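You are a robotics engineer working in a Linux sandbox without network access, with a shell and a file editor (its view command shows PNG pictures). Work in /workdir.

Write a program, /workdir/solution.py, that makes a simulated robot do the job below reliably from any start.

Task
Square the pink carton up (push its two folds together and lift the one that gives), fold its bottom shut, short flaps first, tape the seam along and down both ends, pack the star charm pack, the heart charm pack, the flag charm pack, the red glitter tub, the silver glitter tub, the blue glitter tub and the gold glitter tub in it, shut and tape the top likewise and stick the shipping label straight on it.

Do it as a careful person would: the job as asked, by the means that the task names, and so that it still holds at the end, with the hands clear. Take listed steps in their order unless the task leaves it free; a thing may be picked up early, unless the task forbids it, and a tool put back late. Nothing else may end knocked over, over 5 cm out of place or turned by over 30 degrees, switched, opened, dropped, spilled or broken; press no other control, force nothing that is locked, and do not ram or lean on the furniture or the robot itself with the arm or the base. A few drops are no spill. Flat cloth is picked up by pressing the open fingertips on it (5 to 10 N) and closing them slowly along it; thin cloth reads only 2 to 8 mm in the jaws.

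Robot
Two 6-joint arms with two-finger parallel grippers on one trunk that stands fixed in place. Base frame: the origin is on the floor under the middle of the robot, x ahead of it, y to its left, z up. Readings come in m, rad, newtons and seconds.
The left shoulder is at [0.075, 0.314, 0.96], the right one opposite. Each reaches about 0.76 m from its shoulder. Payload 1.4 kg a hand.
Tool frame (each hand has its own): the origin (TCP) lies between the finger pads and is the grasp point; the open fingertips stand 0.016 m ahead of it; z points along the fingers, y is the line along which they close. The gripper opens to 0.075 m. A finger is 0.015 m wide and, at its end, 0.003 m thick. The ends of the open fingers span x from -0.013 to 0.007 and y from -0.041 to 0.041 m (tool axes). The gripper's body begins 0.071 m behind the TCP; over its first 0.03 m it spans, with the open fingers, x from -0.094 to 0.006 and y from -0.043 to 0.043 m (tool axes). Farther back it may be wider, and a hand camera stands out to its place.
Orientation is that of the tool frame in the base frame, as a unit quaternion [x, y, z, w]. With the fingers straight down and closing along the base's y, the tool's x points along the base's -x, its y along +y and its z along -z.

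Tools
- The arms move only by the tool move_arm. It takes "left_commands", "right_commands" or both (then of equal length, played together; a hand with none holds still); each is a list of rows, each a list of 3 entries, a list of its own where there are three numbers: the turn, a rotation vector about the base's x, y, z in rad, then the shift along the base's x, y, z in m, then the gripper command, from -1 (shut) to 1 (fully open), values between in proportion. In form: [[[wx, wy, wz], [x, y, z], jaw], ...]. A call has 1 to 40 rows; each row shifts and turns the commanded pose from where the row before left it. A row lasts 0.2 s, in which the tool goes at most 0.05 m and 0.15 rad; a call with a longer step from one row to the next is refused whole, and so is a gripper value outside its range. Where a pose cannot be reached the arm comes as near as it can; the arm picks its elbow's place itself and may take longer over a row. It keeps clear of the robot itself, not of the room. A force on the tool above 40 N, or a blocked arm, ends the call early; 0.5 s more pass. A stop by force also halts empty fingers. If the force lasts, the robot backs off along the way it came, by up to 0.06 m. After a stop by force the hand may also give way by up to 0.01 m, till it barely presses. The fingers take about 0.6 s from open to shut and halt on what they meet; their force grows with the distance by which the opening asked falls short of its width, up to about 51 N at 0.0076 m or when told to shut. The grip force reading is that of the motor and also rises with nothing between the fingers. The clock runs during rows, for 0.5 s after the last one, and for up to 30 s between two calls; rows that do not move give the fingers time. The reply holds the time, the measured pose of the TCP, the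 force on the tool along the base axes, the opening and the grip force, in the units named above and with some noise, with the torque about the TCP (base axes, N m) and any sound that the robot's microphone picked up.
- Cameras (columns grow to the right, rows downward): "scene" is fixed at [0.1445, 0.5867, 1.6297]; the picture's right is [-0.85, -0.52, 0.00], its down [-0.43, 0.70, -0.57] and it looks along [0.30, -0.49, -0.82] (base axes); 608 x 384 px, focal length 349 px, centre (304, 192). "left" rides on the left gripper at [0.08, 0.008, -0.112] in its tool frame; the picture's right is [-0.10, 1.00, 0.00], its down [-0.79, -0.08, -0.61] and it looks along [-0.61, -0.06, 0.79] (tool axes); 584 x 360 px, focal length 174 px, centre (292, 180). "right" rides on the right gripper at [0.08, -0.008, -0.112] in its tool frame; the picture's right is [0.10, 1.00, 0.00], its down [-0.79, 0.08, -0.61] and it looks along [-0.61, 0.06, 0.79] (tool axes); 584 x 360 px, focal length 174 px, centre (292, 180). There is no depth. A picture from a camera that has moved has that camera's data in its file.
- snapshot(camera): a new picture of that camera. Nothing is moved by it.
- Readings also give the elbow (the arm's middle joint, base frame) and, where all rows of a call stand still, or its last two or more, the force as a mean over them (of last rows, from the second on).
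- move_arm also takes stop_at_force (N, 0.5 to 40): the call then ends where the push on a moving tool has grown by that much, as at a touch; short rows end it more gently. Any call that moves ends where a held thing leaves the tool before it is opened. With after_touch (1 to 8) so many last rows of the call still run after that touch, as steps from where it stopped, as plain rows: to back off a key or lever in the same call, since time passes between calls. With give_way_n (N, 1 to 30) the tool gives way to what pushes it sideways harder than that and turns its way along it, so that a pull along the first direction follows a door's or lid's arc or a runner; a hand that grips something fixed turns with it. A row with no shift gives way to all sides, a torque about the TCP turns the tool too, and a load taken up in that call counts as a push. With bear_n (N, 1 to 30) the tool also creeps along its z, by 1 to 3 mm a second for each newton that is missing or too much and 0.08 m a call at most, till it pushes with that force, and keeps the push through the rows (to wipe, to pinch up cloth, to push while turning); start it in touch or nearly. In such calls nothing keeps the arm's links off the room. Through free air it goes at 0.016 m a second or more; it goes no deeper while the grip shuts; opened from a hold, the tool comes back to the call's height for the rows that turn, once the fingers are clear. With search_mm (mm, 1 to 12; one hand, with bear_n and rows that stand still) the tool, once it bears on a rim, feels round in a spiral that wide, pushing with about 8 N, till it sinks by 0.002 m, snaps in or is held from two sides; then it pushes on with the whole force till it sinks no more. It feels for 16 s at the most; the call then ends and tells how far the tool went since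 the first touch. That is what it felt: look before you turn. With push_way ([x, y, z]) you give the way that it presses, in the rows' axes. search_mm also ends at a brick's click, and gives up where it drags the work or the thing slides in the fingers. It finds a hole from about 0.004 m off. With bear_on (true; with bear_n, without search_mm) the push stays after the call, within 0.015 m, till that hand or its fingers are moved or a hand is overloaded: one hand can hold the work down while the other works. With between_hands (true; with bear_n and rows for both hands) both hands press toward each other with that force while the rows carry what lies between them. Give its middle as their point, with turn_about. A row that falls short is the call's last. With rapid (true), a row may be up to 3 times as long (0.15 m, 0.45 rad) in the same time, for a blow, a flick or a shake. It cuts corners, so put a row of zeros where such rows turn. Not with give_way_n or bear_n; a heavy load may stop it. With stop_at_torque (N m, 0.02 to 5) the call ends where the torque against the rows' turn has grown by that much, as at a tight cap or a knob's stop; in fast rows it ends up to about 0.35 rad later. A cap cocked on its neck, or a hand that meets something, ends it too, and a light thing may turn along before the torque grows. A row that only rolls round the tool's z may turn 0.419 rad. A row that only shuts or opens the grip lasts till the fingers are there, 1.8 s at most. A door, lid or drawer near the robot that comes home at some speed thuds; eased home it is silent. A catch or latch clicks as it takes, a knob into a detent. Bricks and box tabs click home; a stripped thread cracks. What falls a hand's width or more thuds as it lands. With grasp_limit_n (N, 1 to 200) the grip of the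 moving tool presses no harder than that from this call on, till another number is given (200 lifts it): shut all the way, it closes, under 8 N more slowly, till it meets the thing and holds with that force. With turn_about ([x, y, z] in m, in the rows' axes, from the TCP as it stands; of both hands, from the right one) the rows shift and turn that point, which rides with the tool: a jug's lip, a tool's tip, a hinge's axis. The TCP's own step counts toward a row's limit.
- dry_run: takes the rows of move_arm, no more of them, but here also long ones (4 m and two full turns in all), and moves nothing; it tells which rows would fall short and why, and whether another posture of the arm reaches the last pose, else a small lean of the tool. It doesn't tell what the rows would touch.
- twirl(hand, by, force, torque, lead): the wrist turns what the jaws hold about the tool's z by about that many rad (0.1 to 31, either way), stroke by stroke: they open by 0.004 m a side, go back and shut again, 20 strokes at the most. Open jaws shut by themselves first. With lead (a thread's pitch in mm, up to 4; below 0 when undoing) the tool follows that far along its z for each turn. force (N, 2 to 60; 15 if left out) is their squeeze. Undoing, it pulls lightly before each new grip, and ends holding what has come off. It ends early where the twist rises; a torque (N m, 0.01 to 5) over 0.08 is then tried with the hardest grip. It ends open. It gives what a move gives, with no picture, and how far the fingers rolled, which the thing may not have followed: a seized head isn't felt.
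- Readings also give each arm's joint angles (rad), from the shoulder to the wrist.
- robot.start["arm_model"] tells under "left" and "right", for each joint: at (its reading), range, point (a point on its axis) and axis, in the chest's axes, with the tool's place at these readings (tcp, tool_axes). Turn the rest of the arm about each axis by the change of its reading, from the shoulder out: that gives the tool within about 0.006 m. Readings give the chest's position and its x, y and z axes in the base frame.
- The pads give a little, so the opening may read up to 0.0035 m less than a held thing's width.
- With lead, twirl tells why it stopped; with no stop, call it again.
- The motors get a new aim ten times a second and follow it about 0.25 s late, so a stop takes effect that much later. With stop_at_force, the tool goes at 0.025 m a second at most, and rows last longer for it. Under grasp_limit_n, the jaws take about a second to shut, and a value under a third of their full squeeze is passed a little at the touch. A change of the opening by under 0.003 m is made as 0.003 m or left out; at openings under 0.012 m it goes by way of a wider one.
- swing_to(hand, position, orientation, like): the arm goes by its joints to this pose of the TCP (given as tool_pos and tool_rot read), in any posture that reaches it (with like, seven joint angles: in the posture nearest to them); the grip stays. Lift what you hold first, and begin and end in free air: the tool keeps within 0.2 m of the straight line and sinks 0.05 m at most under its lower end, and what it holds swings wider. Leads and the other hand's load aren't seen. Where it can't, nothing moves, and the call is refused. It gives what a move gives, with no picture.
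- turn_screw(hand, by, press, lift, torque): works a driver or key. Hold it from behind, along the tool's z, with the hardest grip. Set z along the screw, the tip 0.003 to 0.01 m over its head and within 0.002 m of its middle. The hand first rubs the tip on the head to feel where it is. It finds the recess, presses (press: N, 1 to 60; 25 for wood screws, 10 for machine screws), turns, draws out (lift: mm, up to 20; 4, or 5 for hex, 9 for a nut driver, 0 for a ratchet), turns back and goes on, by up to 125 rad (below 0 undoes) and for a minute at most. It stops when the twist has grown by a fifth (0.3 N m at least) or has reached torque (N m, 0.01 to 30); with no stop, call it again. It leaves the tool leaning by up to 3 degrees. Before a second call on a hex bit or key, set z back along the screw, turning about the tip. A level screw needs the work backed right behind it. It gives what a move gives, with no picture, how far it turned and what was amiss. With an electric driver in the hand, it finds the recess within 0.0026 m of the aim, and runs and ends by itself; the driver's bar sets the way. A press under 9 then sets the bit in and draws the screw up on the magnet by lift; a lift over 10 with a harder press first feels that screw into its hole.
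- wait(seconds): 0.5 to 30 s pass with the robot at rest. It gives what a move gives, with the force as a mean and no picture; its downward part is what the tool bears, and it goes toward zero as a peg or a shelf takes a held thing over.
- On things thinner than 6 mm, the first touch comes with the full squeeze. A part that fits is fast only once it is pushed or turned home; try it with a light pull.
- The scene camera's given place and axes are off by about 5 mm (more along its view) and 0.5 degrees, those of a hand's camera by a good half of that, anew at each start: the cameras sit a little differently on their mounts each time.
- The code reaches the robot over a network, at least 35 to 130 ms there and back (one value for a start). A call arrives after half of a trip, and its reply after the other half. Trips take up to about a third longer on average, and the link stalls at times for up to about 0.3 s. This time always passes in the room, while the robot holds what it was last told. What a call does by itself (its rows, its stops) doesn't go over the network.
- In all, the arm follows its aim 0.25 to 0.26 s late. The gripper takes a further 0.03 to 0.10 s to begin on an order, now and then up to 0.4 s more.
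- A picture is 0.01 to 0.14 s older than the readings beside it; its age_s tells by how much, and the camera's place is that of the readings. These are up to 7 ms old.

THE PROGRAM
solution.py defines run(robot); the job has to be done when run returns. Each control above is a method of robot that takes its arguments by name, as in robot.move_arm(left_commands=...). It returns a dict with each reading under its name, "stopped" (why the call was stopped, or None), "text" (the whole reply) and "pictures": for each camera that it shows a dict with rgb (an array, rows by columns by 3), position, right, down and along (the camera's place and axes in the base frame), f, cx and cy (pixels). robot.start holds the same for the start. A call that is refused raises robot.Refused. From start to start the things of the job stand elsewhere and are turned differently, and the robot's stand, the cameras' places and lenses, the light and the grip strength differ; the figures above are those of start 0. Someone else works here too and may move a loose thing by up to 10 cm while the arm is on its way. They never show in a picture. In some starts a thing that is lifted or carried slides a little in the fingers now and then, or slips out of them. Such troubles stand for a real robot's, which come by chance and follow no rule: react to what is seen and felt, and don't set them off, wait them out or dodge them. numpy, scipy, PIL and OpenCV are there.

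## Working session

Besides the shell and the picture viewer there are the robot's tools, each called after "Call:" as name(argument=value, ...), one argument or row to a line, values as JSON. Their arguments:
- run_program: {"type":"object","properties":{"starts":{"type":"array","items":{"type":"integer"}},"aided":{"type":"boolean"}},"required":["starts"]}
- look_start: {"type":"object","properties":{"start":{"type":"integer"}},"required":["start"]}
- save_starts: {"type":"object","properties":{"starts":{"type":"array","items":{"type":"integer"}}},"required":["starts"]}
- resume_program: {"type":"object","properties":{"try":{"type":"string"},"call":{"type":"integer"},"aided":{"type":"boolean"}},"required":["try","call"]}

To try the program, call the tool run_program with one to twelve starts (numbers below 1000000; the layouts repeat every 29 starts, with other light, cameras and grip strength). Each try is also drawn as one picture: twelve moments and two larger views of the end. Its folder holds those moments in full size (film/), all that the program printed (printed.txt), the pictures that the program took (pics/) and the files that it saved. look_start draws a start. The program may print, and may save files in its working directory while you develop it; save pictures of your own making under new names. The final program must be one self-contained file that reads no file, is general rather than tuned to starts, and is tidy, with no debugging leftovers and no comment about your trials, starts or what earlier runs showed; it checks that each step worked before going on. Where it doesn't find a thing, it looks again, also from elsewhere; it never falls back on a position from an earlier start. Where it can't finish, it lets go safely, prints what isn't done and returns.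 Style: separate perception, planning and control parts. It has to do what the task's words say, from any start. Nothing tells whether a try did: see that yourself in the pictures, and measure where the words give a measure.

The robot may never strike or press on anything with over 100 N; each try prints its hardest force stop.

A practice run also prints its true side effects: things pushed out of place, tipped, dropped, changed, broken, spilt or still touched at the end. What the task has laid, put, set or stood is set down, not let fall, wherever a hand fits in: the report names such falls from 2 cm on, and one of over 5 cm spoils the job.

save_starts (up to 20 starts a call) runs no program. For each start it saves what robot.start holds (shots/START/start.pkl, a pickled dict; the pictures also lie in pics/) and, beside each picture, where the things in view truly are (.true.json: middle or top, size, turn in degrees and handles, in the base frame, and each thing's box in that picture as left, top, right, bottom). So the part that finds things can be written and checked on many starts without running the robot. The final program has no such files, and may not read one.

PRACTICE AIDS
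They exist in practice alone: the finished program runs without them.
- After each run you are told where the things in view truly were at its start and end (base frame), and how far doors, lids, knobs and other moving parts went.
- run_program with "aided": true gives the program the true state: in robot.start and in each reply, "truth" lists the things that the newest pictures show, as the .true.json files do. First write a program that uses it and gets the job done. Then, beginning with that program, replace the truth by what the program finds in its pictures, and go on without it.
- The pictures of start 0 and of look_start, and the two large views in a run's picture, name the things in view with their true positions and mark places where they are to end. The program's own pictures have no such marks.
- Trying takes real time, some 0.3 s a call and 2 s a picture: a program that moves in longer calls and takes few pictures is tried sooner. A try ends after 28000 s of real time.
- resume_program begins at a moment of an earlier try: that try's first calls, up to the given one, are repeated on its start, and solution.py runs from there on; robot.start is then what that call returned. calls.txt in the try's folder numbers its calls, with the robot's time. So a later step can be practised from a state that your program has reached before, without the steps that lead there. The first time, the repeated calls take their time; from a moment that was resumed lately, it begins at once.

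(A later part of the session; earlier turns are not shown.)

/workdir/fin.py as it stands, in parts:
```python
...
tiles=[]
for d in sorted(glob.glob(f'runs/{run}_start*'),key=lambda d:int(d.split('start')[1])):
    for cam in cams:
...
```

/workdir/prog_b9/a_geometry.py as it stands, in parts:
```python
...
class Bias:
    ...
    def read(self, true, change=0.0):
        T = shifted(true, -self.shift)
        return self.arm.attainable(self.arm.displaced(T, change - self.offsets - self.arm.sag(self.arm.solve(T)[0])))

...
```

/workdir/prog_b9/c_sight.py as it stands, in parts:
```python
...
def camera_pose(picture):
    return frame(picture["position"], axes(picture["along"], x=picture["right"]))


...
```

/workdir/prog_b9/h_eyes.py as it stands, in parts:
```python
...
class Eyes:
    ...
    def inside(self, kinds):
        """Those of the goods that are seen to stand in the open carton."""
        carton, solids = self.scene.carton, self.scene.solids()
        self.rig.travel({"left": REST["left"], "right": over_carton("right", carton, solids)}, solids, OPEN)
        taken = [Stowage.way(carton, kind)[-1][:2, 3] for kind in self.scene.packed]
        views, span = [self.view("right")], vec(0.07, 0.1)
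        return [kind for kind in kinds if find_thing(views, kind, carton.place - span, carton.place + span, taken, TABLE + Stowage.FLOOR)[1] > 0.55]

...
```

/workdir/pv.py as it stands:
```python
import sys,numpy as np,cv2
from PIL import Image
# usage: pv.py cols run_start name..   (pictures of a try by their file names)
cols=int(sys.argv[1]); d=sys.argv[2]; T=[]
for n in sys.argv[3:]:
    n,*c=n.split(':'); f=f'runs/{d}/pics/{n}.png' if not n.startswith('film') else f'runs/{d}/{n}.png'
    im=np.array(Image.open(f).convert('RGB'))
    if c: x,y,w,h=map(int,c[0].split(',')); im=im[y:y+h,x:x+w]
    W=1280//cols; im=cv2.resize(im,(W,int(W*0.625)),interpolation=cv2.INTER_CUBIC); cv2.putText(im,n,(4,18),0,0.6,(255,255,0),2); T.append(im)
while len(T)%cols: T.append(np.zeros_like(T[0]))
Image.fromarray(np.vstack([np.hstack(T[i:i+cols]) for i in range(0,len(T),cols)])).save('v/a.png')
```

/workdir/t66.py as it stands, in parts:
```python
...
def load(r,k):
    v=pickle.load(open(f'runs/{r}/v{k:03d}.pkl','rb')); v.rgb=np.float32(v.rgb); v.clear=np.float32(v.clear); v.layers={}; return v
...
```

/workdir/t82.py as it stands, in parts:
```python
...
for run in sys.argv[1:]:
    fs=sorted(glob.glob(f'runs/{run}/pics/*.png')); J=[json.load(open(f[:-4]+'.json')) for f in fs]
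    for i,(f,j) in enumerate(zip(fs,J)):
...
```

```bash
cd /workdir && cat > inside.py <<'E'
import sys,glob,json,os
import numpy as np, cv2
from PIL import Image
# usage: inside.py RUN MODE ; MODE=goods: the last right-hand look before the top is folded ; MODE=bottom: scene look after the bottom tape
run,mode=sys.argv[1:3]; tiles=[]
for d in sorted(glob.glob(f'runs/{run}_start*'),key=lambda d:int(d.split('start')[1])):
    fs=sorted(glob.glob(d+'/pics/*.png'),key=lambda f:int(os.path.basename(f).split('_')[0]))
    num=[int(os.path.basename(f).split('_')[0]) for f in fs]; cam=[f.split('_')[-1][:-4] for f in fs]
    pairs=[i for i in range(len(fs)-2) if cam[i]=='scene' and cam[i+1]=='right']
    if mode=='goods':
        # last (scene,right) pair that is followed by a triple 20..30 pictures later
        k=[i for i in pairs if cam[i+2]=='scene' and 20<=num[i+2]-num[i+1]<=30 and cam[i+3:i+5]==['left','right']]
        k=[i for i in k if num[i]<num[-1]-100] or k
        use=[fs[k[-1]],fs[k[-1]+1]]
    else:
        k=[i for i in range(2,len(fs)-3) if cam[i-1]=='right' and cam[i-2]=='right' and cam[i:i+3]==['scene','left','right'] and num[i]-num[i-1]==2 and num[i-1]-num[i-2]<=3]
        use=[fs[k[0]+1],fs[k[0]-1]] if mode=='bottom' else [fs[k[-1]+1],fs[k[-1]-1]]
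    for f in use:
        im=np.array(Image.open(f).convert('RGB')); J=json.load(open(f[:-3]+'json'))
        v=np.array([0.475,-0.15,{'goods':0.77,'bottom':0.9,'top':0.83}[mode]])-J['position']; z=v@J['along']; x=J['cx']+J['f']*(v@J['right'])/z; y=J['cy']+J['f']*(v@J['down'])/z
        s=260/(2*0.17*J['f']/z)
        t=cv2.warpAffine(im,np.array([[s,0,130-s*x],[0,s,115-s*y]]),(260,230),flags=cv2.INTER_CUBIC)
        cv2.putText(t,d.split('start')[1]+' '+os.path.basename(f)[:5],(4,16),0,0.5,(255,255,0),2); tiles.append(t)
while len(tiles)%6: tiles.append(np.zeros_like(tiles[0]))
Image.fromarray(np.vstack([np.hstack(tiles[i:i+6]) for i in range(0,len(tiles),6)])).save(f'v/{mode}.png')
E
python3 inside.py 077 goods; python3 inside.py 077 bottom; python3 inside.py 077 top
```

```text
Traceback (most recent call last):
  File "/workdir/inside.py", line 14, in <module>
    use=[fs[k[-1]],fs[k[-1]+1]]
            ~^^^^
IndexError: list index out of range
```

View /workdir/v/goods.png

```text
The path /workdir/v/goods.png does not exist. Please provide a valid path.
```

View /workdir/v/bottom.png

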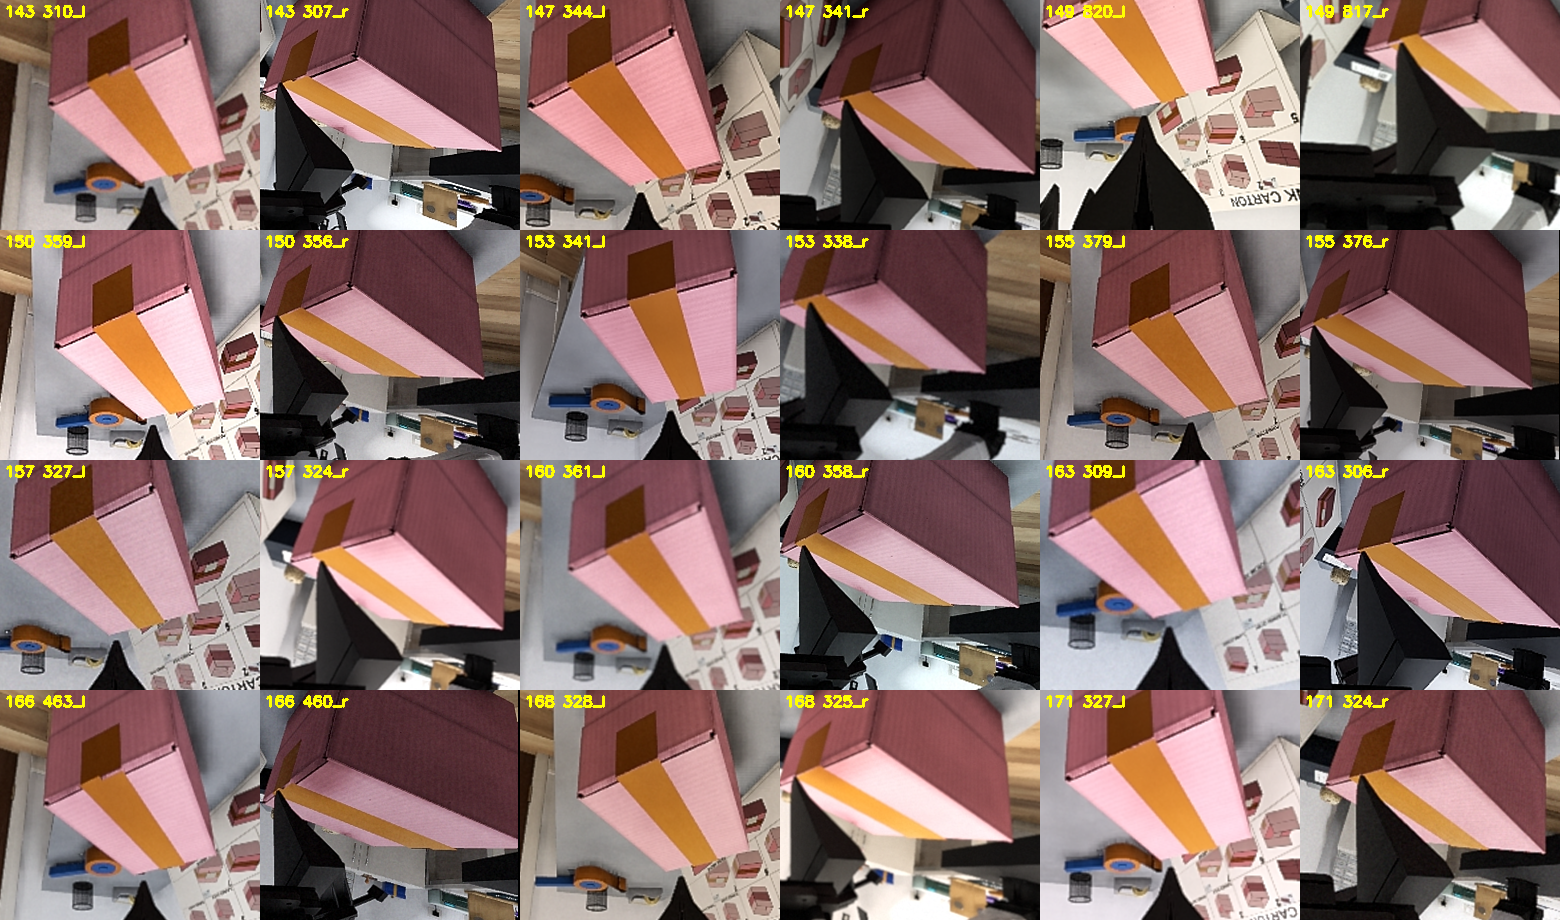

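```bash
cd /workdir && python3 - <<'E'
s=open('inside.py').read()
s=s.replace("""        k=[i for i in pairs if cam[i+2]=='scene' and 20<=num[i+2]-num[i+1]<=30 and cam[i+3:i+5]==['left','right']]
        k=[i for i in k if num[i]<num[-1]-100] or k
        use=[fs[k[-1]],fs[k[-1]+1]]""","""        k=[i for i in pairs if cam[i+2]=='scene' and 18<=num[i+2]-num[i+1]<=34 and cam[i+3:i+5]==['left','right'] and num[i]<num[-1]-100] or pairs
        use=[fs[k[-1]+1],fs[k[-1]+3]]""")
open('inside.py','w').write(s)
E
python3 inside.py 077 goods;  ls runs/077_start149/pics | grep png | tr '\n' ' ' | cut -c700-1700
```

```text
.png 221_scene.png 222_left.png 223_right.png 250_scene.png 251_left.png 252_right.png 271_scene.png 272_left.png 273_right.png 276_right.png 290_right.png 292_right.png 301_right.png 303_scene.png 304_left.png 351_right.png 352_scene.png 354_right.png 356_right.png 358_right.png 361_right.png 365_right.png 367_scene.png 368_left.png 369_right.png 371_scene.png 372_left.png 373_right.png 382_scene.png 383_left.png 384_right.png 386_scene.png 387_left.png 388_right.png 406_scene.png 407_left.png 408_right.png 410_scene.png 411_right.png 421_scene.png 422_left.png 423_right.png 425_scene.png 426_left.png 427_right.png 436_scene.png 437_left.png 438_right.png 441_left.png 453_left.png 457_right.png 464_scene.png 465_right.png 475_left.png 488_left.png 491_right.png 498_scene.png 499_right.png 509_left.png 521_left.png 525_right.png 532_scene.png 533_left.png 534_right.png 536_scene.png 537_left.png 538_right.png 540_scene.png 542_left.png 544_left.png 546_left.png 550_left.png 562_left.png
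```

View /workdir/v/goods.png

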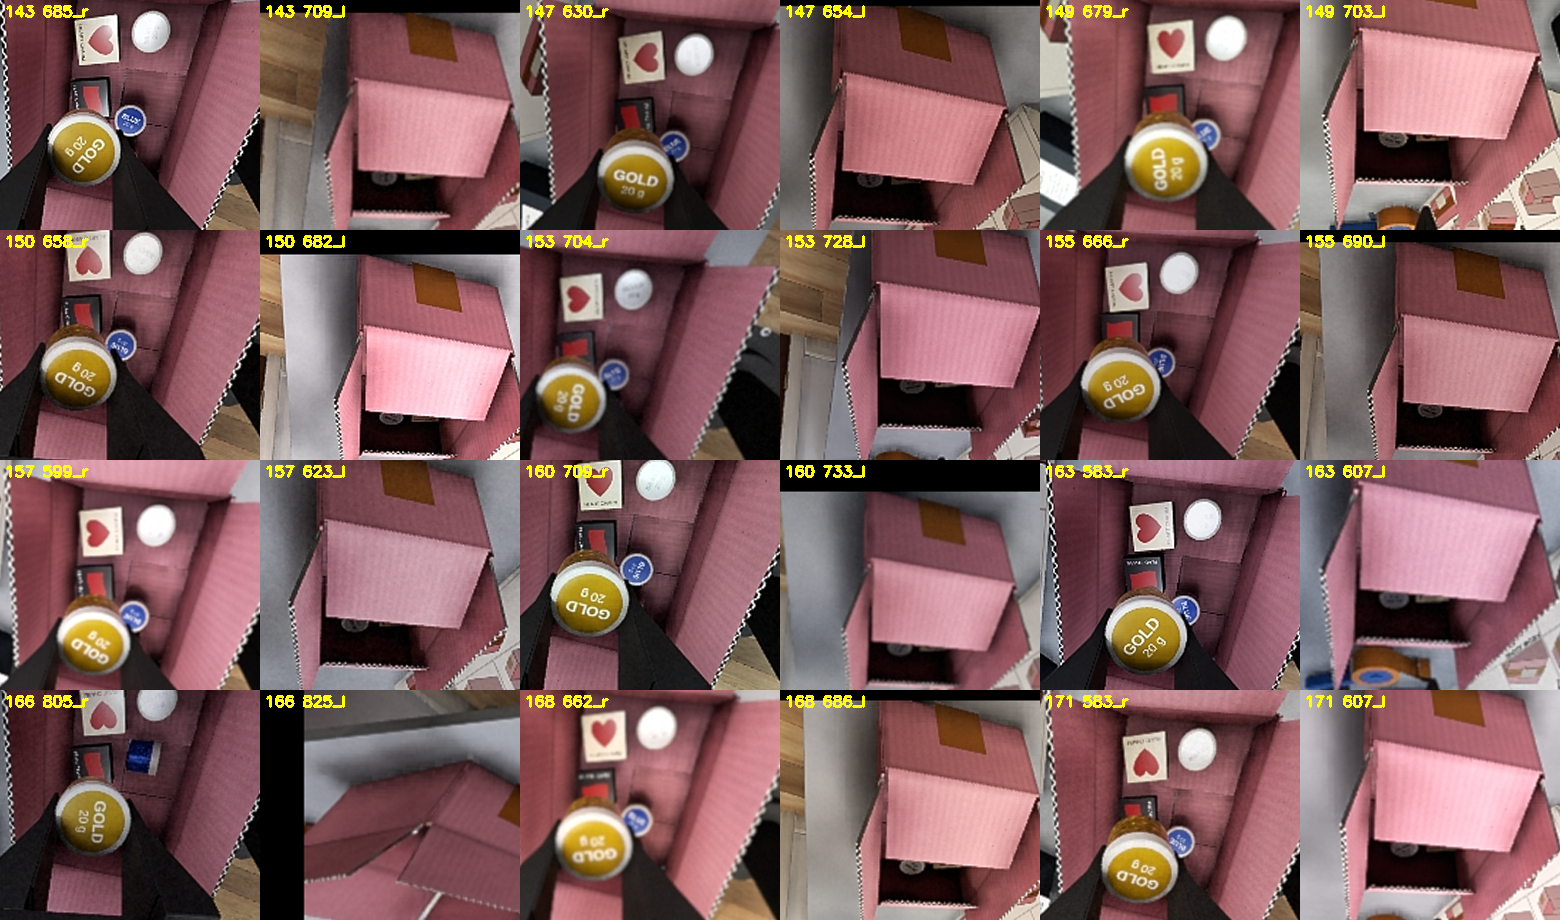

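View /workdir/v/top.png

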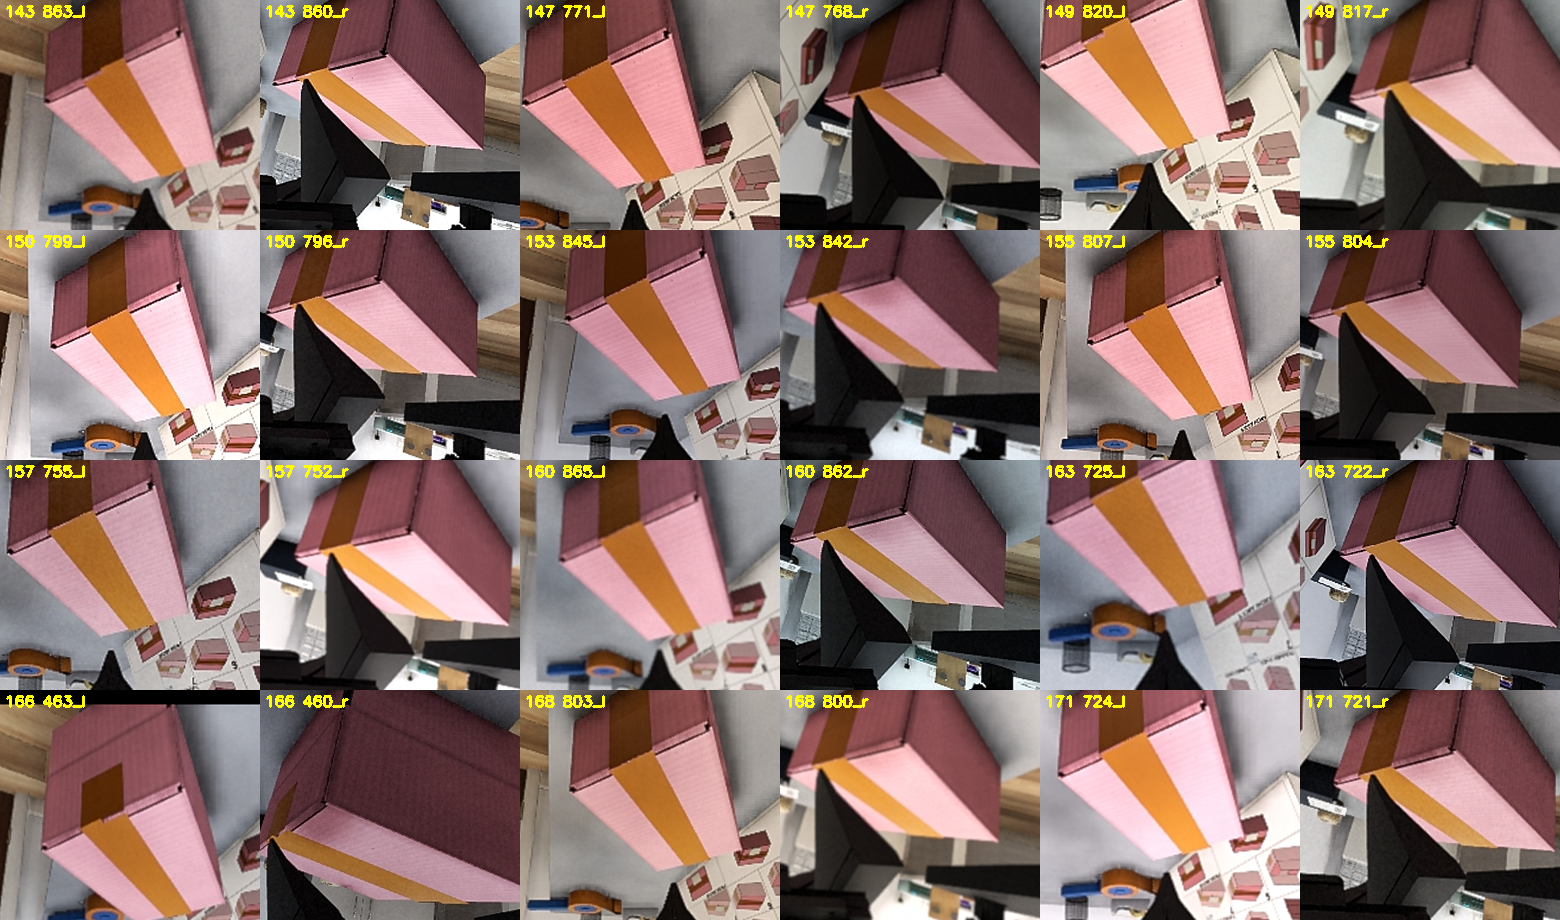

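```bash
cd /workdir && sed -e 's/use=\[fs\[k\[-1\]+1\],fs\[k\[-1\]+3\]\]/use=[fs[k[-1]],[f for f,c,n in zip(fs,cam,num) if c=="right" and n<num[k[-1]]-3][-1]]; use=use[:1]+[fs[[i for i in pairs if i<k[-1]][-1]+1]]/' inside.py > inside2.py && python3 inside2.py 077 goods; python3 pv.py 2 077_start149 368_left 365_right
```

```text
(no output)
```

View /workdir/v/goods.png

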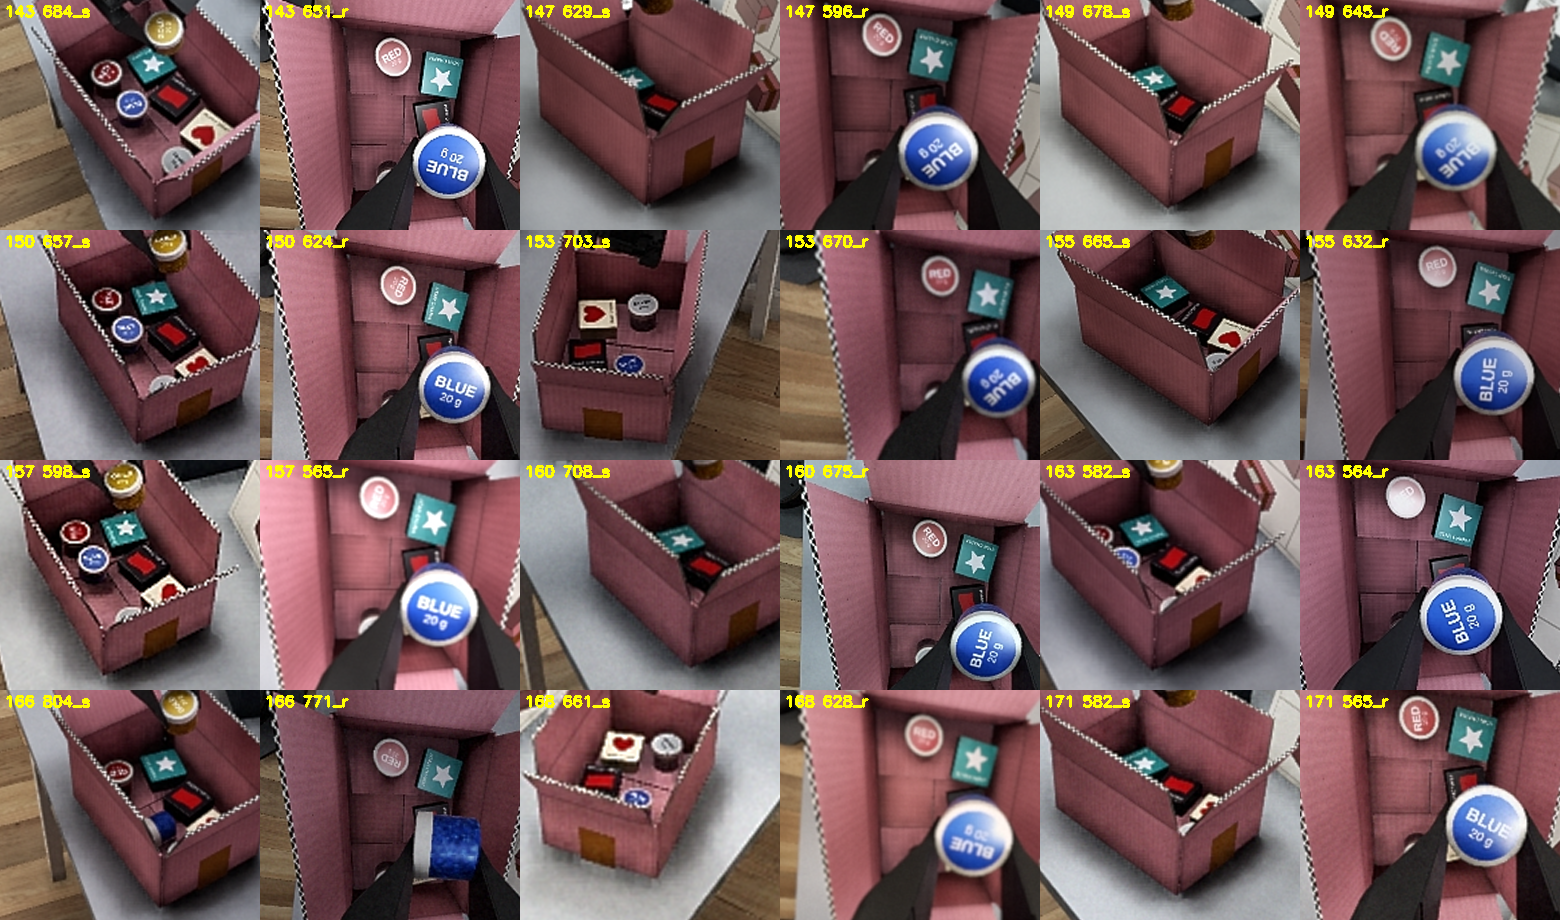

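View /workdir/v/a.png

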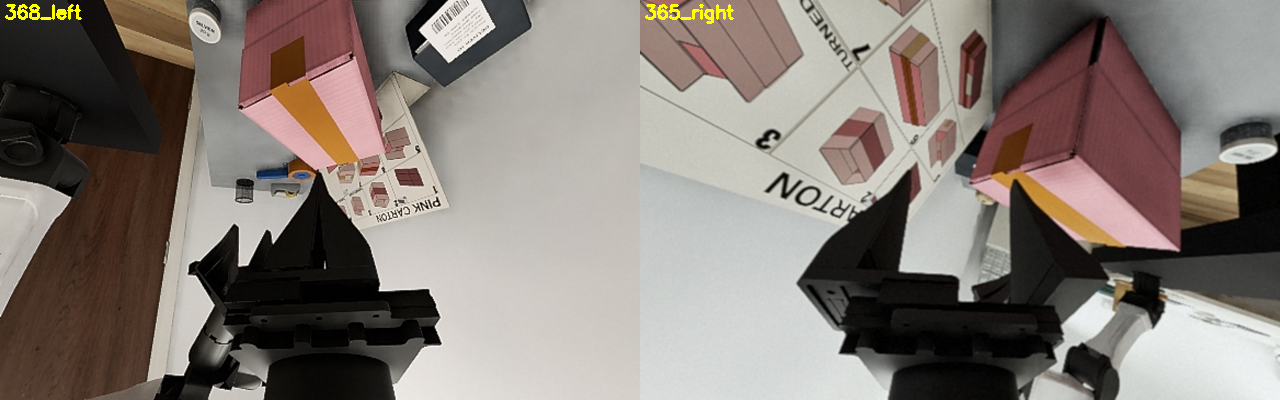

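```bash
cd /workdir && ls runs/077_start166/pics | grep png | tr '\n' ' ' | cut -c600-; echo; tail -75 runs/077_start166/calls.txt | tr '\n' ';'; echo; grep -n "def overbending" -B2 -A22 prog/f_poses.py; grep -n "def retreat" -A14 prog/f_poses.py; cat prog/h_eyes.py
```

```text
left.png 186_right.png 201_scene.png 202_left.png 203_right.png 206_scene.png 207_left.png 208_right.png 235_scene.png 236_left.png 237_right.png 256_scene.png 257_left.png 258_right.png 261_right.png 275_right.png 277_right.png 286_right.png 288_scene.png 289_left.png 336_right.png 338_scene.png 339_left.png 340_right.png 342_scene.png 343_left.png 344_right.png 346_scene.png 347_left.png 348_right.png 357_scene.png 358_left.png 359_right.png 372_scene.png 374_right.png 376_right.png 378_right.png 381_right.png 384_right.png 398_right.png 400_right.png 409_right.png 411_scene.png 412_left.png 458_right.png 460_right.png 462_scene.png 463_left.png 464_right.png 466_scene.png 467_left.png 468_right.png 477_scene.png 478_left.png 479_right.png 481_scene.png 482_left.png 483_right.png 506_scene.png 507_left.png 508_right.png 510_scene.png 511_left.png 512_right.png 514_scene.png 515_right.png 525_scene.png 526_left.png 527_right.png 529_scene.png 530_left.png 531_right.png 540_scene.png 541_left.png 542_right.png 545_left.png 557_left.png 560_left.png 573_left.png 576_left.png 588_left.png 591_right.png 600_scene.png 601_right.png 611_left.png 623_left.png 626_right.png 634_scene.png 635_right.png 645_left.png 657_left.png 660_right.png 668_scene.png 669_right.png 679_left.png 691_left.png 694_right.png 702_scene.png 703_right.png 713_left.png 725_left.png 728_right.png 736_scene.png 737_right.png 747_left.png 759_left.png 762_right.png 770_scene.png 771_right.png 781_left.png 793_left.png 796_right.png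 804_scene.png 805_right.png 824_scene.png 825_left.png 826_right.png 828_scene.png 829_left.png 830_right.png 842_scene.png 843_left.png 844_right.png 846_scene.png 847_left.png 848_right.png 860_scene.png 861_left.png 862_right.png 864_scene.png 865_left.png 866_right.png 

755 1145.7 s move_arm;756 1145.8 s snapshot;757 1145.9 s snapshot;758 1146.8 s move_arm;759 1148.5 s move_arm;760 1149.5 s move_arm;761 1150.7 s move_arm;762 1151.9 s move_arm;763 1154.3 s move_arm;764 1158.8 s move_arm;765 1159.8 s move_arm;766 1160.6 s move_arm;767 1161.8 s move_arm;768 1162.6 s move_arm;769 1163.8 s move_arm;770 1165.2 s move_arm;771 1166.2 s move_arm;772 1168.4 s move_arm;773 1173.3 s move_arm;774 1174.2 s swing_to;775 1175.0 s swing_to;776 1175.1 s snapshot;777 1175.2 s snapshot;778 1175.2 s snapshot;779 1179.8 s move_arm;780 1179.8 s snapshot;781 1180.0 s snapshot;782 1180.0 s snapshot;783 1184.7 s move_arm;784 1185.5 s move_arm;785 1186.5 s move_arm;786 1187.3 s move_arm;787 1188.7 s move_arm;788 1190.0 s move_arm;789 1191.1 s move_arm;790 1193.0 s move_arm;791 1197.3 s move_arm;792 1198.2 s swing_to;793 1199.0 s swing_to;794 1199.1 s snapshot;795 1199.2 s snapshot;796 1199.3 s snapshot;797 1203.8 s move_arm;798 1203.8 s snapshot;799 1204.0 s snapshot;800 1204.0 s snapshot;801 1207.0 s move_arm;802 1207.8 s move_arm;803 1208.6 s move_arm;804 1209.4 s move_arm;805 1210.4 s move_arm;806 1211.6 s move_arm;807 1212.8 s move_arm;808 1214.4 s move_arm;809 1218.3 s move_arm;810 1219.1 s swing_to;811 1219.9 s swing_to;812 1220.0 s snapshot;813 1220.1 s snapshot;814 1220.2 s snapshot;815 1224.5 s move_arm;816 1224.6 s snapshot;817 1224.7 s snapshot;818 1224.8 s snapshot;819 1227.2 s move_arm;820 1228.0 s move_arm;821 1228.9 s move_arm;822 1229.8 s move_arm;823 1231.0 s move_arm;824 1232.4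 s move_arm;825 1233.5 s move_arm;826 1235.1 s move_arm;827 1239.2 s move_arm;828 1240.0 s swing_to;829 1240.8 s swing_to;
506-
507-
508:def overbending(carton, hand, angle, out=0.0):
509-    """A hand's shut fingertips on the short flap at its own side; the hand leans further where it has far to reach."""
510-    side, lean, forward, offset = ("near", 0.65, 0.53, 0.025) if hand == "left" else ("far", 0.47, 0.32, 0.01)
511-    normal, along = hinge_axes(carton, side)
512-    skew = 0.3 if hand == "left" else 0.55 * ramp(angle, 85, 10) * max(carton.floored, ramp(carton.yaw, -88, -80))
513-    for ease in np.arange(0, 0.5, 0.02):
514-        R = axes(-Z - (lean + ease * ramp(angle, 130, 70)) * normal + (forward + ease) * along, x=normal - skew * along)
515-        T = on_flap(carton, side, angle, R, 0.065, offset, out)
516-        if room(hand, T) > 0.25:
517-            break
518-    return T
519-
520-
521-def between_flaps(carton, angle, height=0.0):
522-    """The open right hand, leaning so that one fingertip lies on the near short flap, the other's flank on the far one's edge."""
523-    F = carton.frame()
524-    point = apply(carton.flap("near", angle), (0, BOARD / 2, 0.055)) - 0.032 * F[:3, 1] + height * Z
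525-    return fingertip(point, F[:3, :3] @ rot(Y, 27) @ axes(vec(0, sin(22), -cos(22)), x=-Y), (0.007, 0.0375))
526-
527-
528-class FlapGrip:
529-    """The left hand gripping the long flap at its side by the near end; the hand lies flatter where it has far to reach."""
530-
158:def retreat(hand, T, top):
159-    """Poses that take a hand back from where it works, and up to a height if it reaches that."""
160-    back = first_in_reach(hand, *(shifted(backed(T, 0.025), vec(-nearer, 0, 0.015)) for nearer in (0, 0.015, 0.03)))
161-    rise = np.clip(top - back[2, 3], 0.03, 0.2)
162-    options = [shifted(backed(back, farther), share * rise * Z) for share in (1, 0.6, 0.3) for farther in (0, 0.04)]
163-    return [pose for pose in (back, next((pose for pose in options if room(hand, pose) > 0.05), back)) if room(hand, pose) > 0] or [T]
164-
165-
166-def opening_for(thing):
167-    return min(max(thing.widths()) + 0.024, 0.075)
168-
169-
170-def hover(T):
171-    """Above a grasp, and for a slanting one somewhat nearer."""
172-    return shifted(T, HOVER - 0.02 * T[:3, 2] * [1, 1, 0])
from g_rig import *

# ---------------------------------------------------------------------------------------------------------------------
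# Looking: moving the cameras to where they can see, and keeping the scene up to date
# ---------------------------------------------------------------------------------------------------------------------

LABEL_AREA = (0.45, -0.2), (0.85, 0.35)


class Eyes:
    def __init__(self, rig, optics):
        self.rig, self.optics, self.scene, self.latest = rig, optics, None, []

    def view(self, camera, hide_loads=True):
        arms = np.vstack([self.rig.spheres(hand, hide_loads) for hand in HANDS if hand != camera])
        return self.optics.view(camera, self.rig.snapshot(camera), self.rig.opening(camera) if camera in HANDS else 0, arms)

    def tour(self, hand, poses, solids):
        views = []
        for T in poses:
            self.rig.travel({hand: T}, solids, OPEN)
            views.append(self.view(hand))
        self.rig.travel({hand: REST[hand]}, solids)
        return views

    def survey(self):
        """Calibrates the arms on the flat carton and finds everything."""
        self.rig.travel(REST, UNSURVEYED, OPEN)
        views = [self.view("scene")]
        for hand, above in zip(HANDS, (OVER_GOODS, OVER_GUN)):
            views += self.tour(hand, [ARMS[hand].pose(vec(*q)) for q in CALIBRATION[hand]] + above, UNSURVEYED)
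        guess = search_carton(views[:1], Carton(vec(0.45, -0.18), -90, 88, standing=False), 0.18, 30)
        carton, agreement = self.optics.calibrate(views, fit_carton(views[:1], guess, 0, 0)[0])
        expect(agreement > 0.7, "the flat carton is not found")
        self.rig.set_biases(self.optics.biases)
        gun = find_gun(views, [0])
        expect(gun is not None, "the tape gun is not found")
        label, score = find_thing(views, LABEL, *LABEL_AREA)
        expect(score > 0.7, "the shipping label is not found")
        front, side = table_edges(views)
        goods = find_goods(views, GOODS, front, [label.place])
        known = [carton.solid(), *Gun.solids(gun), *feeder(label), *(thing.solid() for thing in goods.values())]
        self.scene = Scene(carton, goods, gun, gun, label, front, side, find_clutter(views, front, side, known) + feeder(label))

    def carton(self, guess, hands=HANDS, lean=6.0, loose=()):
        """Looks at the carton with the fixed camera and from the given hands, which go to where they see it well.

        `loose` names the flaps whose angles are to be measured.
        """
        scene = self.scene
        scene.carton, scene.becoming = guess, (scene.carton, *scene.becoming)[:4]
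        self.rig.travel({hand: vantage(hand, guess, scene.solids()) for hand in hands}, scene.solids())
        views = self.latest = [self.view(camera) for camera in ("scene", *hands)]
        doubts = [12 if side in loose else 2 for side in SIDES]
        carton, fit = fit_carton(views, guess, lean, doubts)
        if fit.agreement < 0.75:
            other = fit_carton(views, search_carton(views, guess, 0.12, 30), lean, doubts)
            carton, fit = max((carton, fit), other, key=lambda found: found[1].count)
        for again in (True, False):
            fitted, carton = carton, carton.folded(**{side: flap_angle(views, carton, side, guess.angle(side)) for side in loose})
            if not again or max(abs(np.subtract(carton.flaps, fitted.flaps))) < 9:
                break
            carton, fit = fit_carton(views, carton, lean, 2)
        expect(fit.agreement > 0.45, "the carton is not seen as it should be")
        scene.carton, scene.becoming = carton, ()
        self.follow_goods()
        return carton

    def carton_anew(self, hands):
        """Finds the carton wherever it has got to, in whichever of its possible shapes."""
        scene = self.scene
        self.rig.travel({hand: REST[hand] for hand in hands}, scene.solids() + [shape.solid() for shape in scene.becoming])
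        views = [self.view(camera) for camera in ("scene", *hands)]
        found = [fit_carton(views, guess, 12, [12 if side in shape.loose() else 1 for side in SIDES])
                 for shape in (scene.carton, *scene.becoming) for guess in (shape, search_carton(views, shape, 0.12, 45))]
        best = max(found, key=lambda option: option[1].count * option[1].agreement)[0]
        self.carton(best, hands, lean=8, loose=best.loose())

    def glance(self, *hands):
        """The carton as seen from where the hands are now, or None if it isn't about where it was."""
        self.latest = [self.view(camera) for camera in ("scene", *hands)]
        carton, fit = fit_carton(self.latest, self.scene.carton, 0, 3)
        return carton if fit.agreement > 0.38 else None

    def follow_goods(self):
        """Notes where goods near the carton now stand if the latest views show them moved; tells whether any were."""
        scene, moved = self.scene, False
        views = [view.without(scene.carton.parts()) for view in self.latest]
        for kind, thing in list(scene.goods.items()):
            taken = [other.place for other in (scene.label, *scene.goods.values()) if other is not thing]
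            near = clearance(footprint(thing), scene.working_room()) < 0.11 and not thing.fallen
            if near and find_thing(views, kind, thing.place - 0.02, thing.place + 0.02, taken)[1] < 0.55:
                seen, score = find_thing(views, kind, thing.place - 0.1, thing.place + 0.1, taken)
                if score > 0.72:
                    scene.goods[kind], moved = seen, True
        return moved

    def check_unmoved(self, *hands):
        """Makes sure, before the hands touch the carton, that it and the goods near it still stand where they did."""
        carton = self.glance(*hands)
        expect(carton is not None and np.linalg.norm(carton.place - self.scene.carton.place) < 0.012, "the carton has been moved")
        expect(not self.follow_goods(), "some of the goods have been moved")

    def goods(self, kinds):
        """Looks for goods whose place is not known: on the table, in the open carton, and lastly for any that have fallen over."""
        def lost():
            return [kind for kind in kinds if kind in scene.missing()]

        scene = self.scene
        for kind in kinds:
            scene.goods.pop(kind, None)
        self.rig.travel(REST, scene.solids())
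        views = [self.view("scene")]
        tall = scene.carton.parts() + [solid.corners() for solid in scene.clutter if solid.corners()[:, 2].max() > TABLE + 0.15]
        for hand, poses in (("left", OVER_GOODS), ("right", [vantage("right", scene.carton, scene.solids())])):
            views += self.tour(hand, [T for T in poses if merit(hand, [T], scene.solids(), 0.075) > 0.5], scene.solids())
            taken = [thing.place for thing in (scene.label, *scene.goods.values(), *scene.decoys)]
            for thing in find_goods([view.without(tall) for view in views], lost(), scene.front, taken).values():
                scene.recognise(thing)
            if not lost():
                return
        if scene.carton.floored and scene.carton.standing:
            scene.packed += tuple(self.inside(lost()))
        for kind in lost():
            scene.goods[kind] = self.fallen(kind, views)

    def fallen(self, kind, views):
        """A thing that lies on the table in a way in which it isn't recognised, as a hand sees it from above."""
        scene = self.scene
        known = scene.solids("table")[len(STAND):]
        for place, _ in find_lumps(views, vec(scene.front + 0.005, -0.35), vec(scene.front + 0.42, scene.side - 0.005), known)[:3]:
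            hand, T = overhead(place, scene.solids())
            low = np.maximum(place - 0.07, (scene.front + 0.005, -1))
            for found in find_lumps(self.tour(hand, [T], scene.solids()), low, place + 0.07, known):
                if np.linalg.norm(found[0] - place) < 0.035:
                    return Thing(kind, *found, fallen=True)
        raise Trouble(f"the {kind.name} is not found")

    def inside(self, kinds):
        """Those of the goods that are seen to stand in the open carton."""
        carton, solids = self.scene.carton, self.scene.solids()
        self.rig.travel({"left": REST["left"], "right": over_carton("right", carton, solids)}, solids, OPEN)
        taken = [Stowage.way(carton, kind)[-1][:2, 3] for kind in self.scene.packed]
        views, span = [self.view("right")], vec(0.07, 0.1)
        return [kind for kind in kinds if find_thing(views, kind, carton.place - span, carton.place + span, taken, TABLE + Stowage.FLOOR)[1] > 0.55]

    def thing(self, hand, thing):
        """A thing as a hand above it sees it: about where it was, unless it plainly stands farther off; or None."""
        if thing.fallen:
            return thing
        views, taken = [self.view(hand)], [other.place for other in self.scene.goods.values() if other.kind != thing.kind]
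        seen, score = find_thing(views, thing.kind, thing.place - 0.02, thing.place + 0.02, taken)
        if score < 0.75 and (moved := find_thing(views, thing.kind, thing.place - 0.11, thing.place + 0.11, taken))[1] > 0.8:
            seen, score = moved
        turn = wrap(seen.yaw - thing.yaw, thing.kind.symmetry) if thing.kind.symmetry else 0.0
        return replace(seen, yaw=thing.yaw + turn) if score > 0.52 else None

    def gun(self, guess):
        """Looks at the gun under the right hand, and farther round if it isn't there."""
        seen = gun_near([self.view("right")], guess)
        self.scene.gun = self.lost_gun() if seen is None else seen
        expect(Gun.attitude(self.scene.gun) == Gun.attitude(guess), "the tape gun has fallen over")

    def lost_gun(self):
        """The pose of the gun, wherever and however it lies, as it is seen from all round and then from above."""
        solids = self.scene.solids()
        views = [self.view("scene"), *self.tour("right", ROUND_GUN + OVER_GUN[:1], solids)]
        G = find_gun(views, Gun.ATTITUDES)
        if G is not None:
            hand, T = overhead(apply(G, Gun.GRIP)[:2], solids + Gun.solids(G))
            G = find_gun(views + self.tour(hand, [T], solids + Gun.solids(G)), Gun.ATTITUDES)
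        expect(G is not None, "the tape gun is not found")
        return G

    def label(self):
        """Looks closely at the label on its feeder, and farther round if it isn't there."""
        scene = self.scene
        target = vec(*scene.label.place, TABLE + LABEL.height)
        options = [eye(target, 0.23, pointing(yaw, pitch)) for pitch in (30, 40, 50) for yaw in (-15, -30)]
        self.rig.travel({"left": max(options, key=lambda T: merit("left", [T], scene.solids(), 0.075))}, scene.solids(), OPEN)
        label, score = find_thing([self.view("left")], LABEL, scene.label.place - 0.02, scene.label.place + 0.02)
        if score < 0.75:
            label, score = find_thing([self.view("scene"), *self.tour("left", OVER_GOODS, scene.solids())], LABEL, *LABEL_AREA)
        expect(score > 0.75, "the shipping label is not found")
        scene.label = label

    def label_on_feeder(self):
        """Tells whether the left hand, which is above the dark feeder, still sees white on it."""
        view, label = self.view("left"), self.scene.label
        rgb, seen = view.lookup(apply(upright(label.place, wrap(label.yaw, 180)), grid((0, -0.022), (0.04, 0.024), LABEL.height, 0.004)))
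        return seen.any() and (rgb[seen].min(1) > 0.7 * view.table_grey()).mean() > 0.5

    def label_on(self, carton):
        """The label on the carton's top as the latest views of the carton show it, or None."""
        place = Sticker.place(carton)[:3, 3]
        label, score = find_thing(self.latest, LABEL, place[:2] - 0.02, place[:2] + 0.02, base=place[2] - LABEL.height)
        return label if score > 0.42 else None
```

Call:
save_starts(
  starts=[166,143,149,153,155],
)

```text
shots/166: start.pkl, pics/000_scene.true.json, pics/000_right.true.json, pics/000_left.true.json
shots/143: start.pkl, pics/000_scene.true.json, pics/000_right.true.json, pics/000_left.true.json
shots/149: start.pkl, pics/000_scene.true.json, pics/000_right.true.json, pics/000_left.true.json
shots/153: start.pkl, pics/000_scene.true.json, pics/000_right.true.json, pics/000_left.true.json
shots/155: start.pkl, pics/000_scene.true.json, pics/000_right.true.json, pics/000_left.true.json
```

```bash
cd /workdir && python3 pv.py 3 077_start166 804_scene 805_right 824_scene 825_left 826_right 828_scene 842_scene 860_scene 861_left; ls runs/077_start166/film
```

```text
00_0s.png
01_102s.png
02_227s.png
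03_362s.png
04_528s.png
05_660s.png
06_799s.png
07_906s.png
08_1020s.png
09_1142s.png
10_1199s.png
11_1241s.png
```

View /workdir/v/a.png

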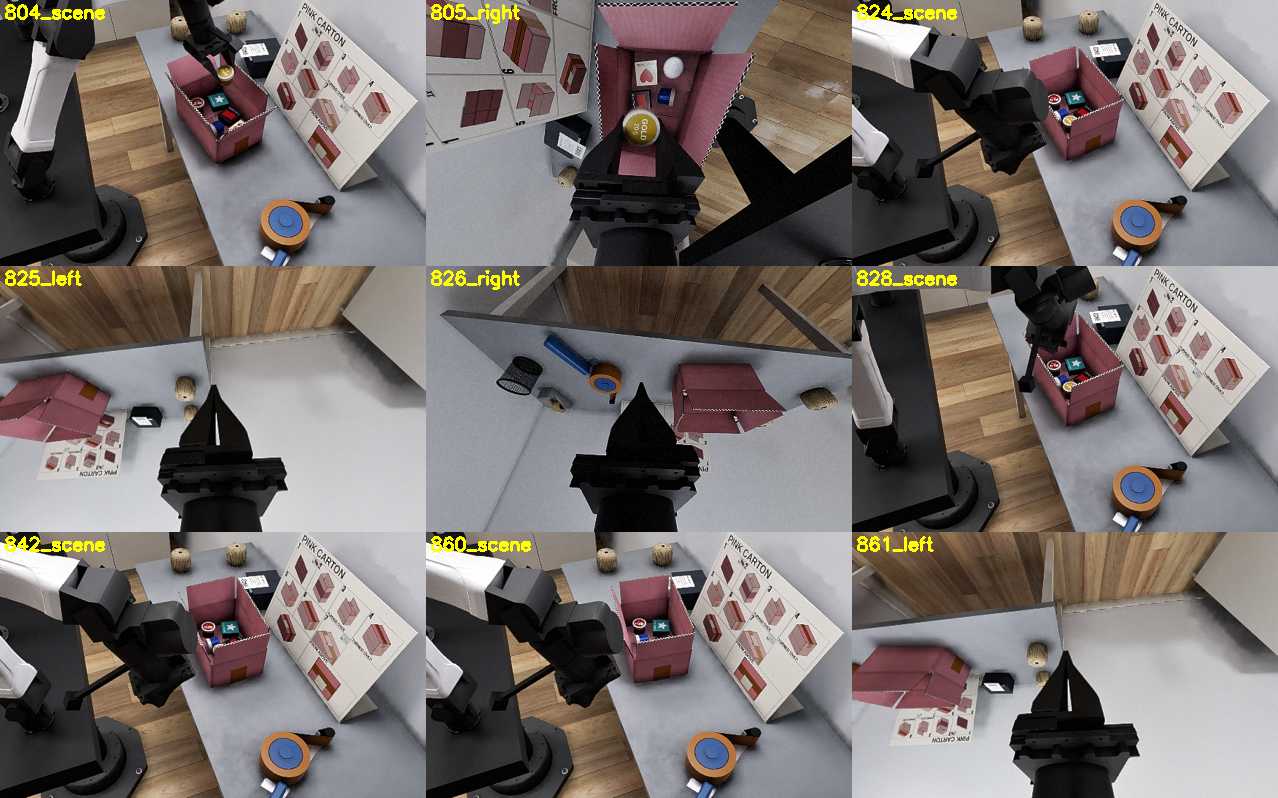

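```bash
cd /workdir && python3 pv.py 3 077_start166 288_scene 338_scene 339_left 346_scene 357_scene 411_scene 466_scene 477_scene 481_scene 506_scene 510_scene 525_scene; cat prog/k_turn.py; grep -n "class Tumble" -A60 prog/f_poses.py | head -120
```

```text
from j_folds import *

# ---------------------------------------------------------------------------------------------------------------------
# Control: turning the carton over
# ---------------------------------------------------------------------------------------------------------------------


class Turner(Worker):
    """Pinches the carton between both hands to turn it round on the table, and to lay it on its side.

    From the yaw HANDOVER on, the right hand can get at the carton's farther end.
    """

    FORCE, HANDOVER = 12.0, -57.0

    def close(self, pinch):
        rig, carton = self.rig, self.scene.carton
        ready = {hand: T for hand, (T, _) in pinch.poses(carton, 0.025).items()}
        self.go({hand: shifted(T, 0.05 * Z) for hand, T in ready.items()}, SHUT)
        self.eyes.check_unmoved(*HANDS)
        rig.track(ready, speed=0.1)
        rig.track({hand: T for hand, (T, _) in pinch.poses(carton, 0.006).items()}, speed=0.06)
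        pinch.half += self.lead(pinch.poses(carton))

    def lead(self, *stages, down=0.0, speed=0.08):
        """Takes the pinch through stages; returns how much farther apart than planned each hand stays."""
        rig = self.rig
        rig.move({hand: [(stage[hand][0], -self.FORCE * stage[hand][1] - down * Z) for stage in stages] for hand in HANDS},
                 speed=speed, turn=0.5)
        wider = np.mean([rig.lag(hand) @ stages[-1][hand][1] for hand in HANDS])
        expect(abs(wider) < 0.014, "the carton has slipped from between the hands")
        for hand, (T, normal) in stages[-1].items():
            rig.hands[hand].aim = shifted(T, wider * normal)
        rig.correct(*HANDS, gain=0.6)
        return wider

    def part(self, stage):
        self.rig.relax()
        self.rig.move({hand: [shifted(T, 0.004 * normal), shifted(T, 0.03 * normal), shifted(T, 0.04 * normal + 0.06 * Z)]
                       for hand, (T, normal) in stage.items()}, speed=0.1)

    def drag(self, pinch, goal):
        carton, self.scene.becoming = self.scene.carton, (goal,)
        for shares in ((0.15, 0.3), (0.5, 0.7), (0.85, 1.0)):
            self.lead(*(pinch.poses(partway(carton, goal, s)) for s in shares), down=0.7)
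        self.scene.carton = goal

    def swivel(self, yaw):
        """Turns the carton that stands at a slant, and draws it onto the bench."""
        scene, pinch = self.scene, Pinch(ends=False)
        self.close(pinch)
        self.drag(pinch, replace(scene.carton, place=scene.bench() - [0.01, 0], yaw=yaw))
        self.part(pinch.poses(scene.carton))
        expect(self.eyes.carton(scene.carton, lean=2, loose=scene.carton.loose()).yaw < yaw + 6, "the carton did not turn")

    def lay_down(self):
        """Lays the carton on its side, with its open top toward the robot."""
        scene, pinch = self.scene, Pinch(ends=True)
        if not scene.carton.standing:
            return
        if scene.carton.yaw > self.HANDOVER + 6:
            self.swivel(self.HANDOVER)
        self.close(pinch)
        self.drag(pinch, replace(scene.carton, place=scene.bench(), yaw=ACROSS))
        carton, tilt = scene.carton, Pinch.CARRIED
        lying = Carton(vec(max(0.48, scene.front + 0.17), carton.place[1]), ACROSS, -carton.lean, standing=False, floored=True)
        foot = replace(carton, place=lying.place - (WALL / 2 + FLAP + SHORT / 2 + BOARD) * vec(-sin(ACROSS), cos(ACROSS)))
        scene.becoming = foot, lying
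        self.lead(pinch.poses(carton, lift=0.025), speed=0.05)
        for s in (1 / 3, 2 / 3, 1):
            self.lead(pinch.poses(partway(carton, foot, s), tilt=s * tilt, lift=0.018))
        self.lead(pinch.poses(foot, tilt=tilt), speed=0.04)
        for tilts in ((52, 58), (65, 72), (79, 85), (90,)):
            self.lead(*(pinch.poses(foot, tilt=tilt) for tilt in tilts), down=1.5, speed=0.05)
        self.part(pinch.poses(foot, tilt=90))
        self.eyes.carton(lying, lean=3)
```

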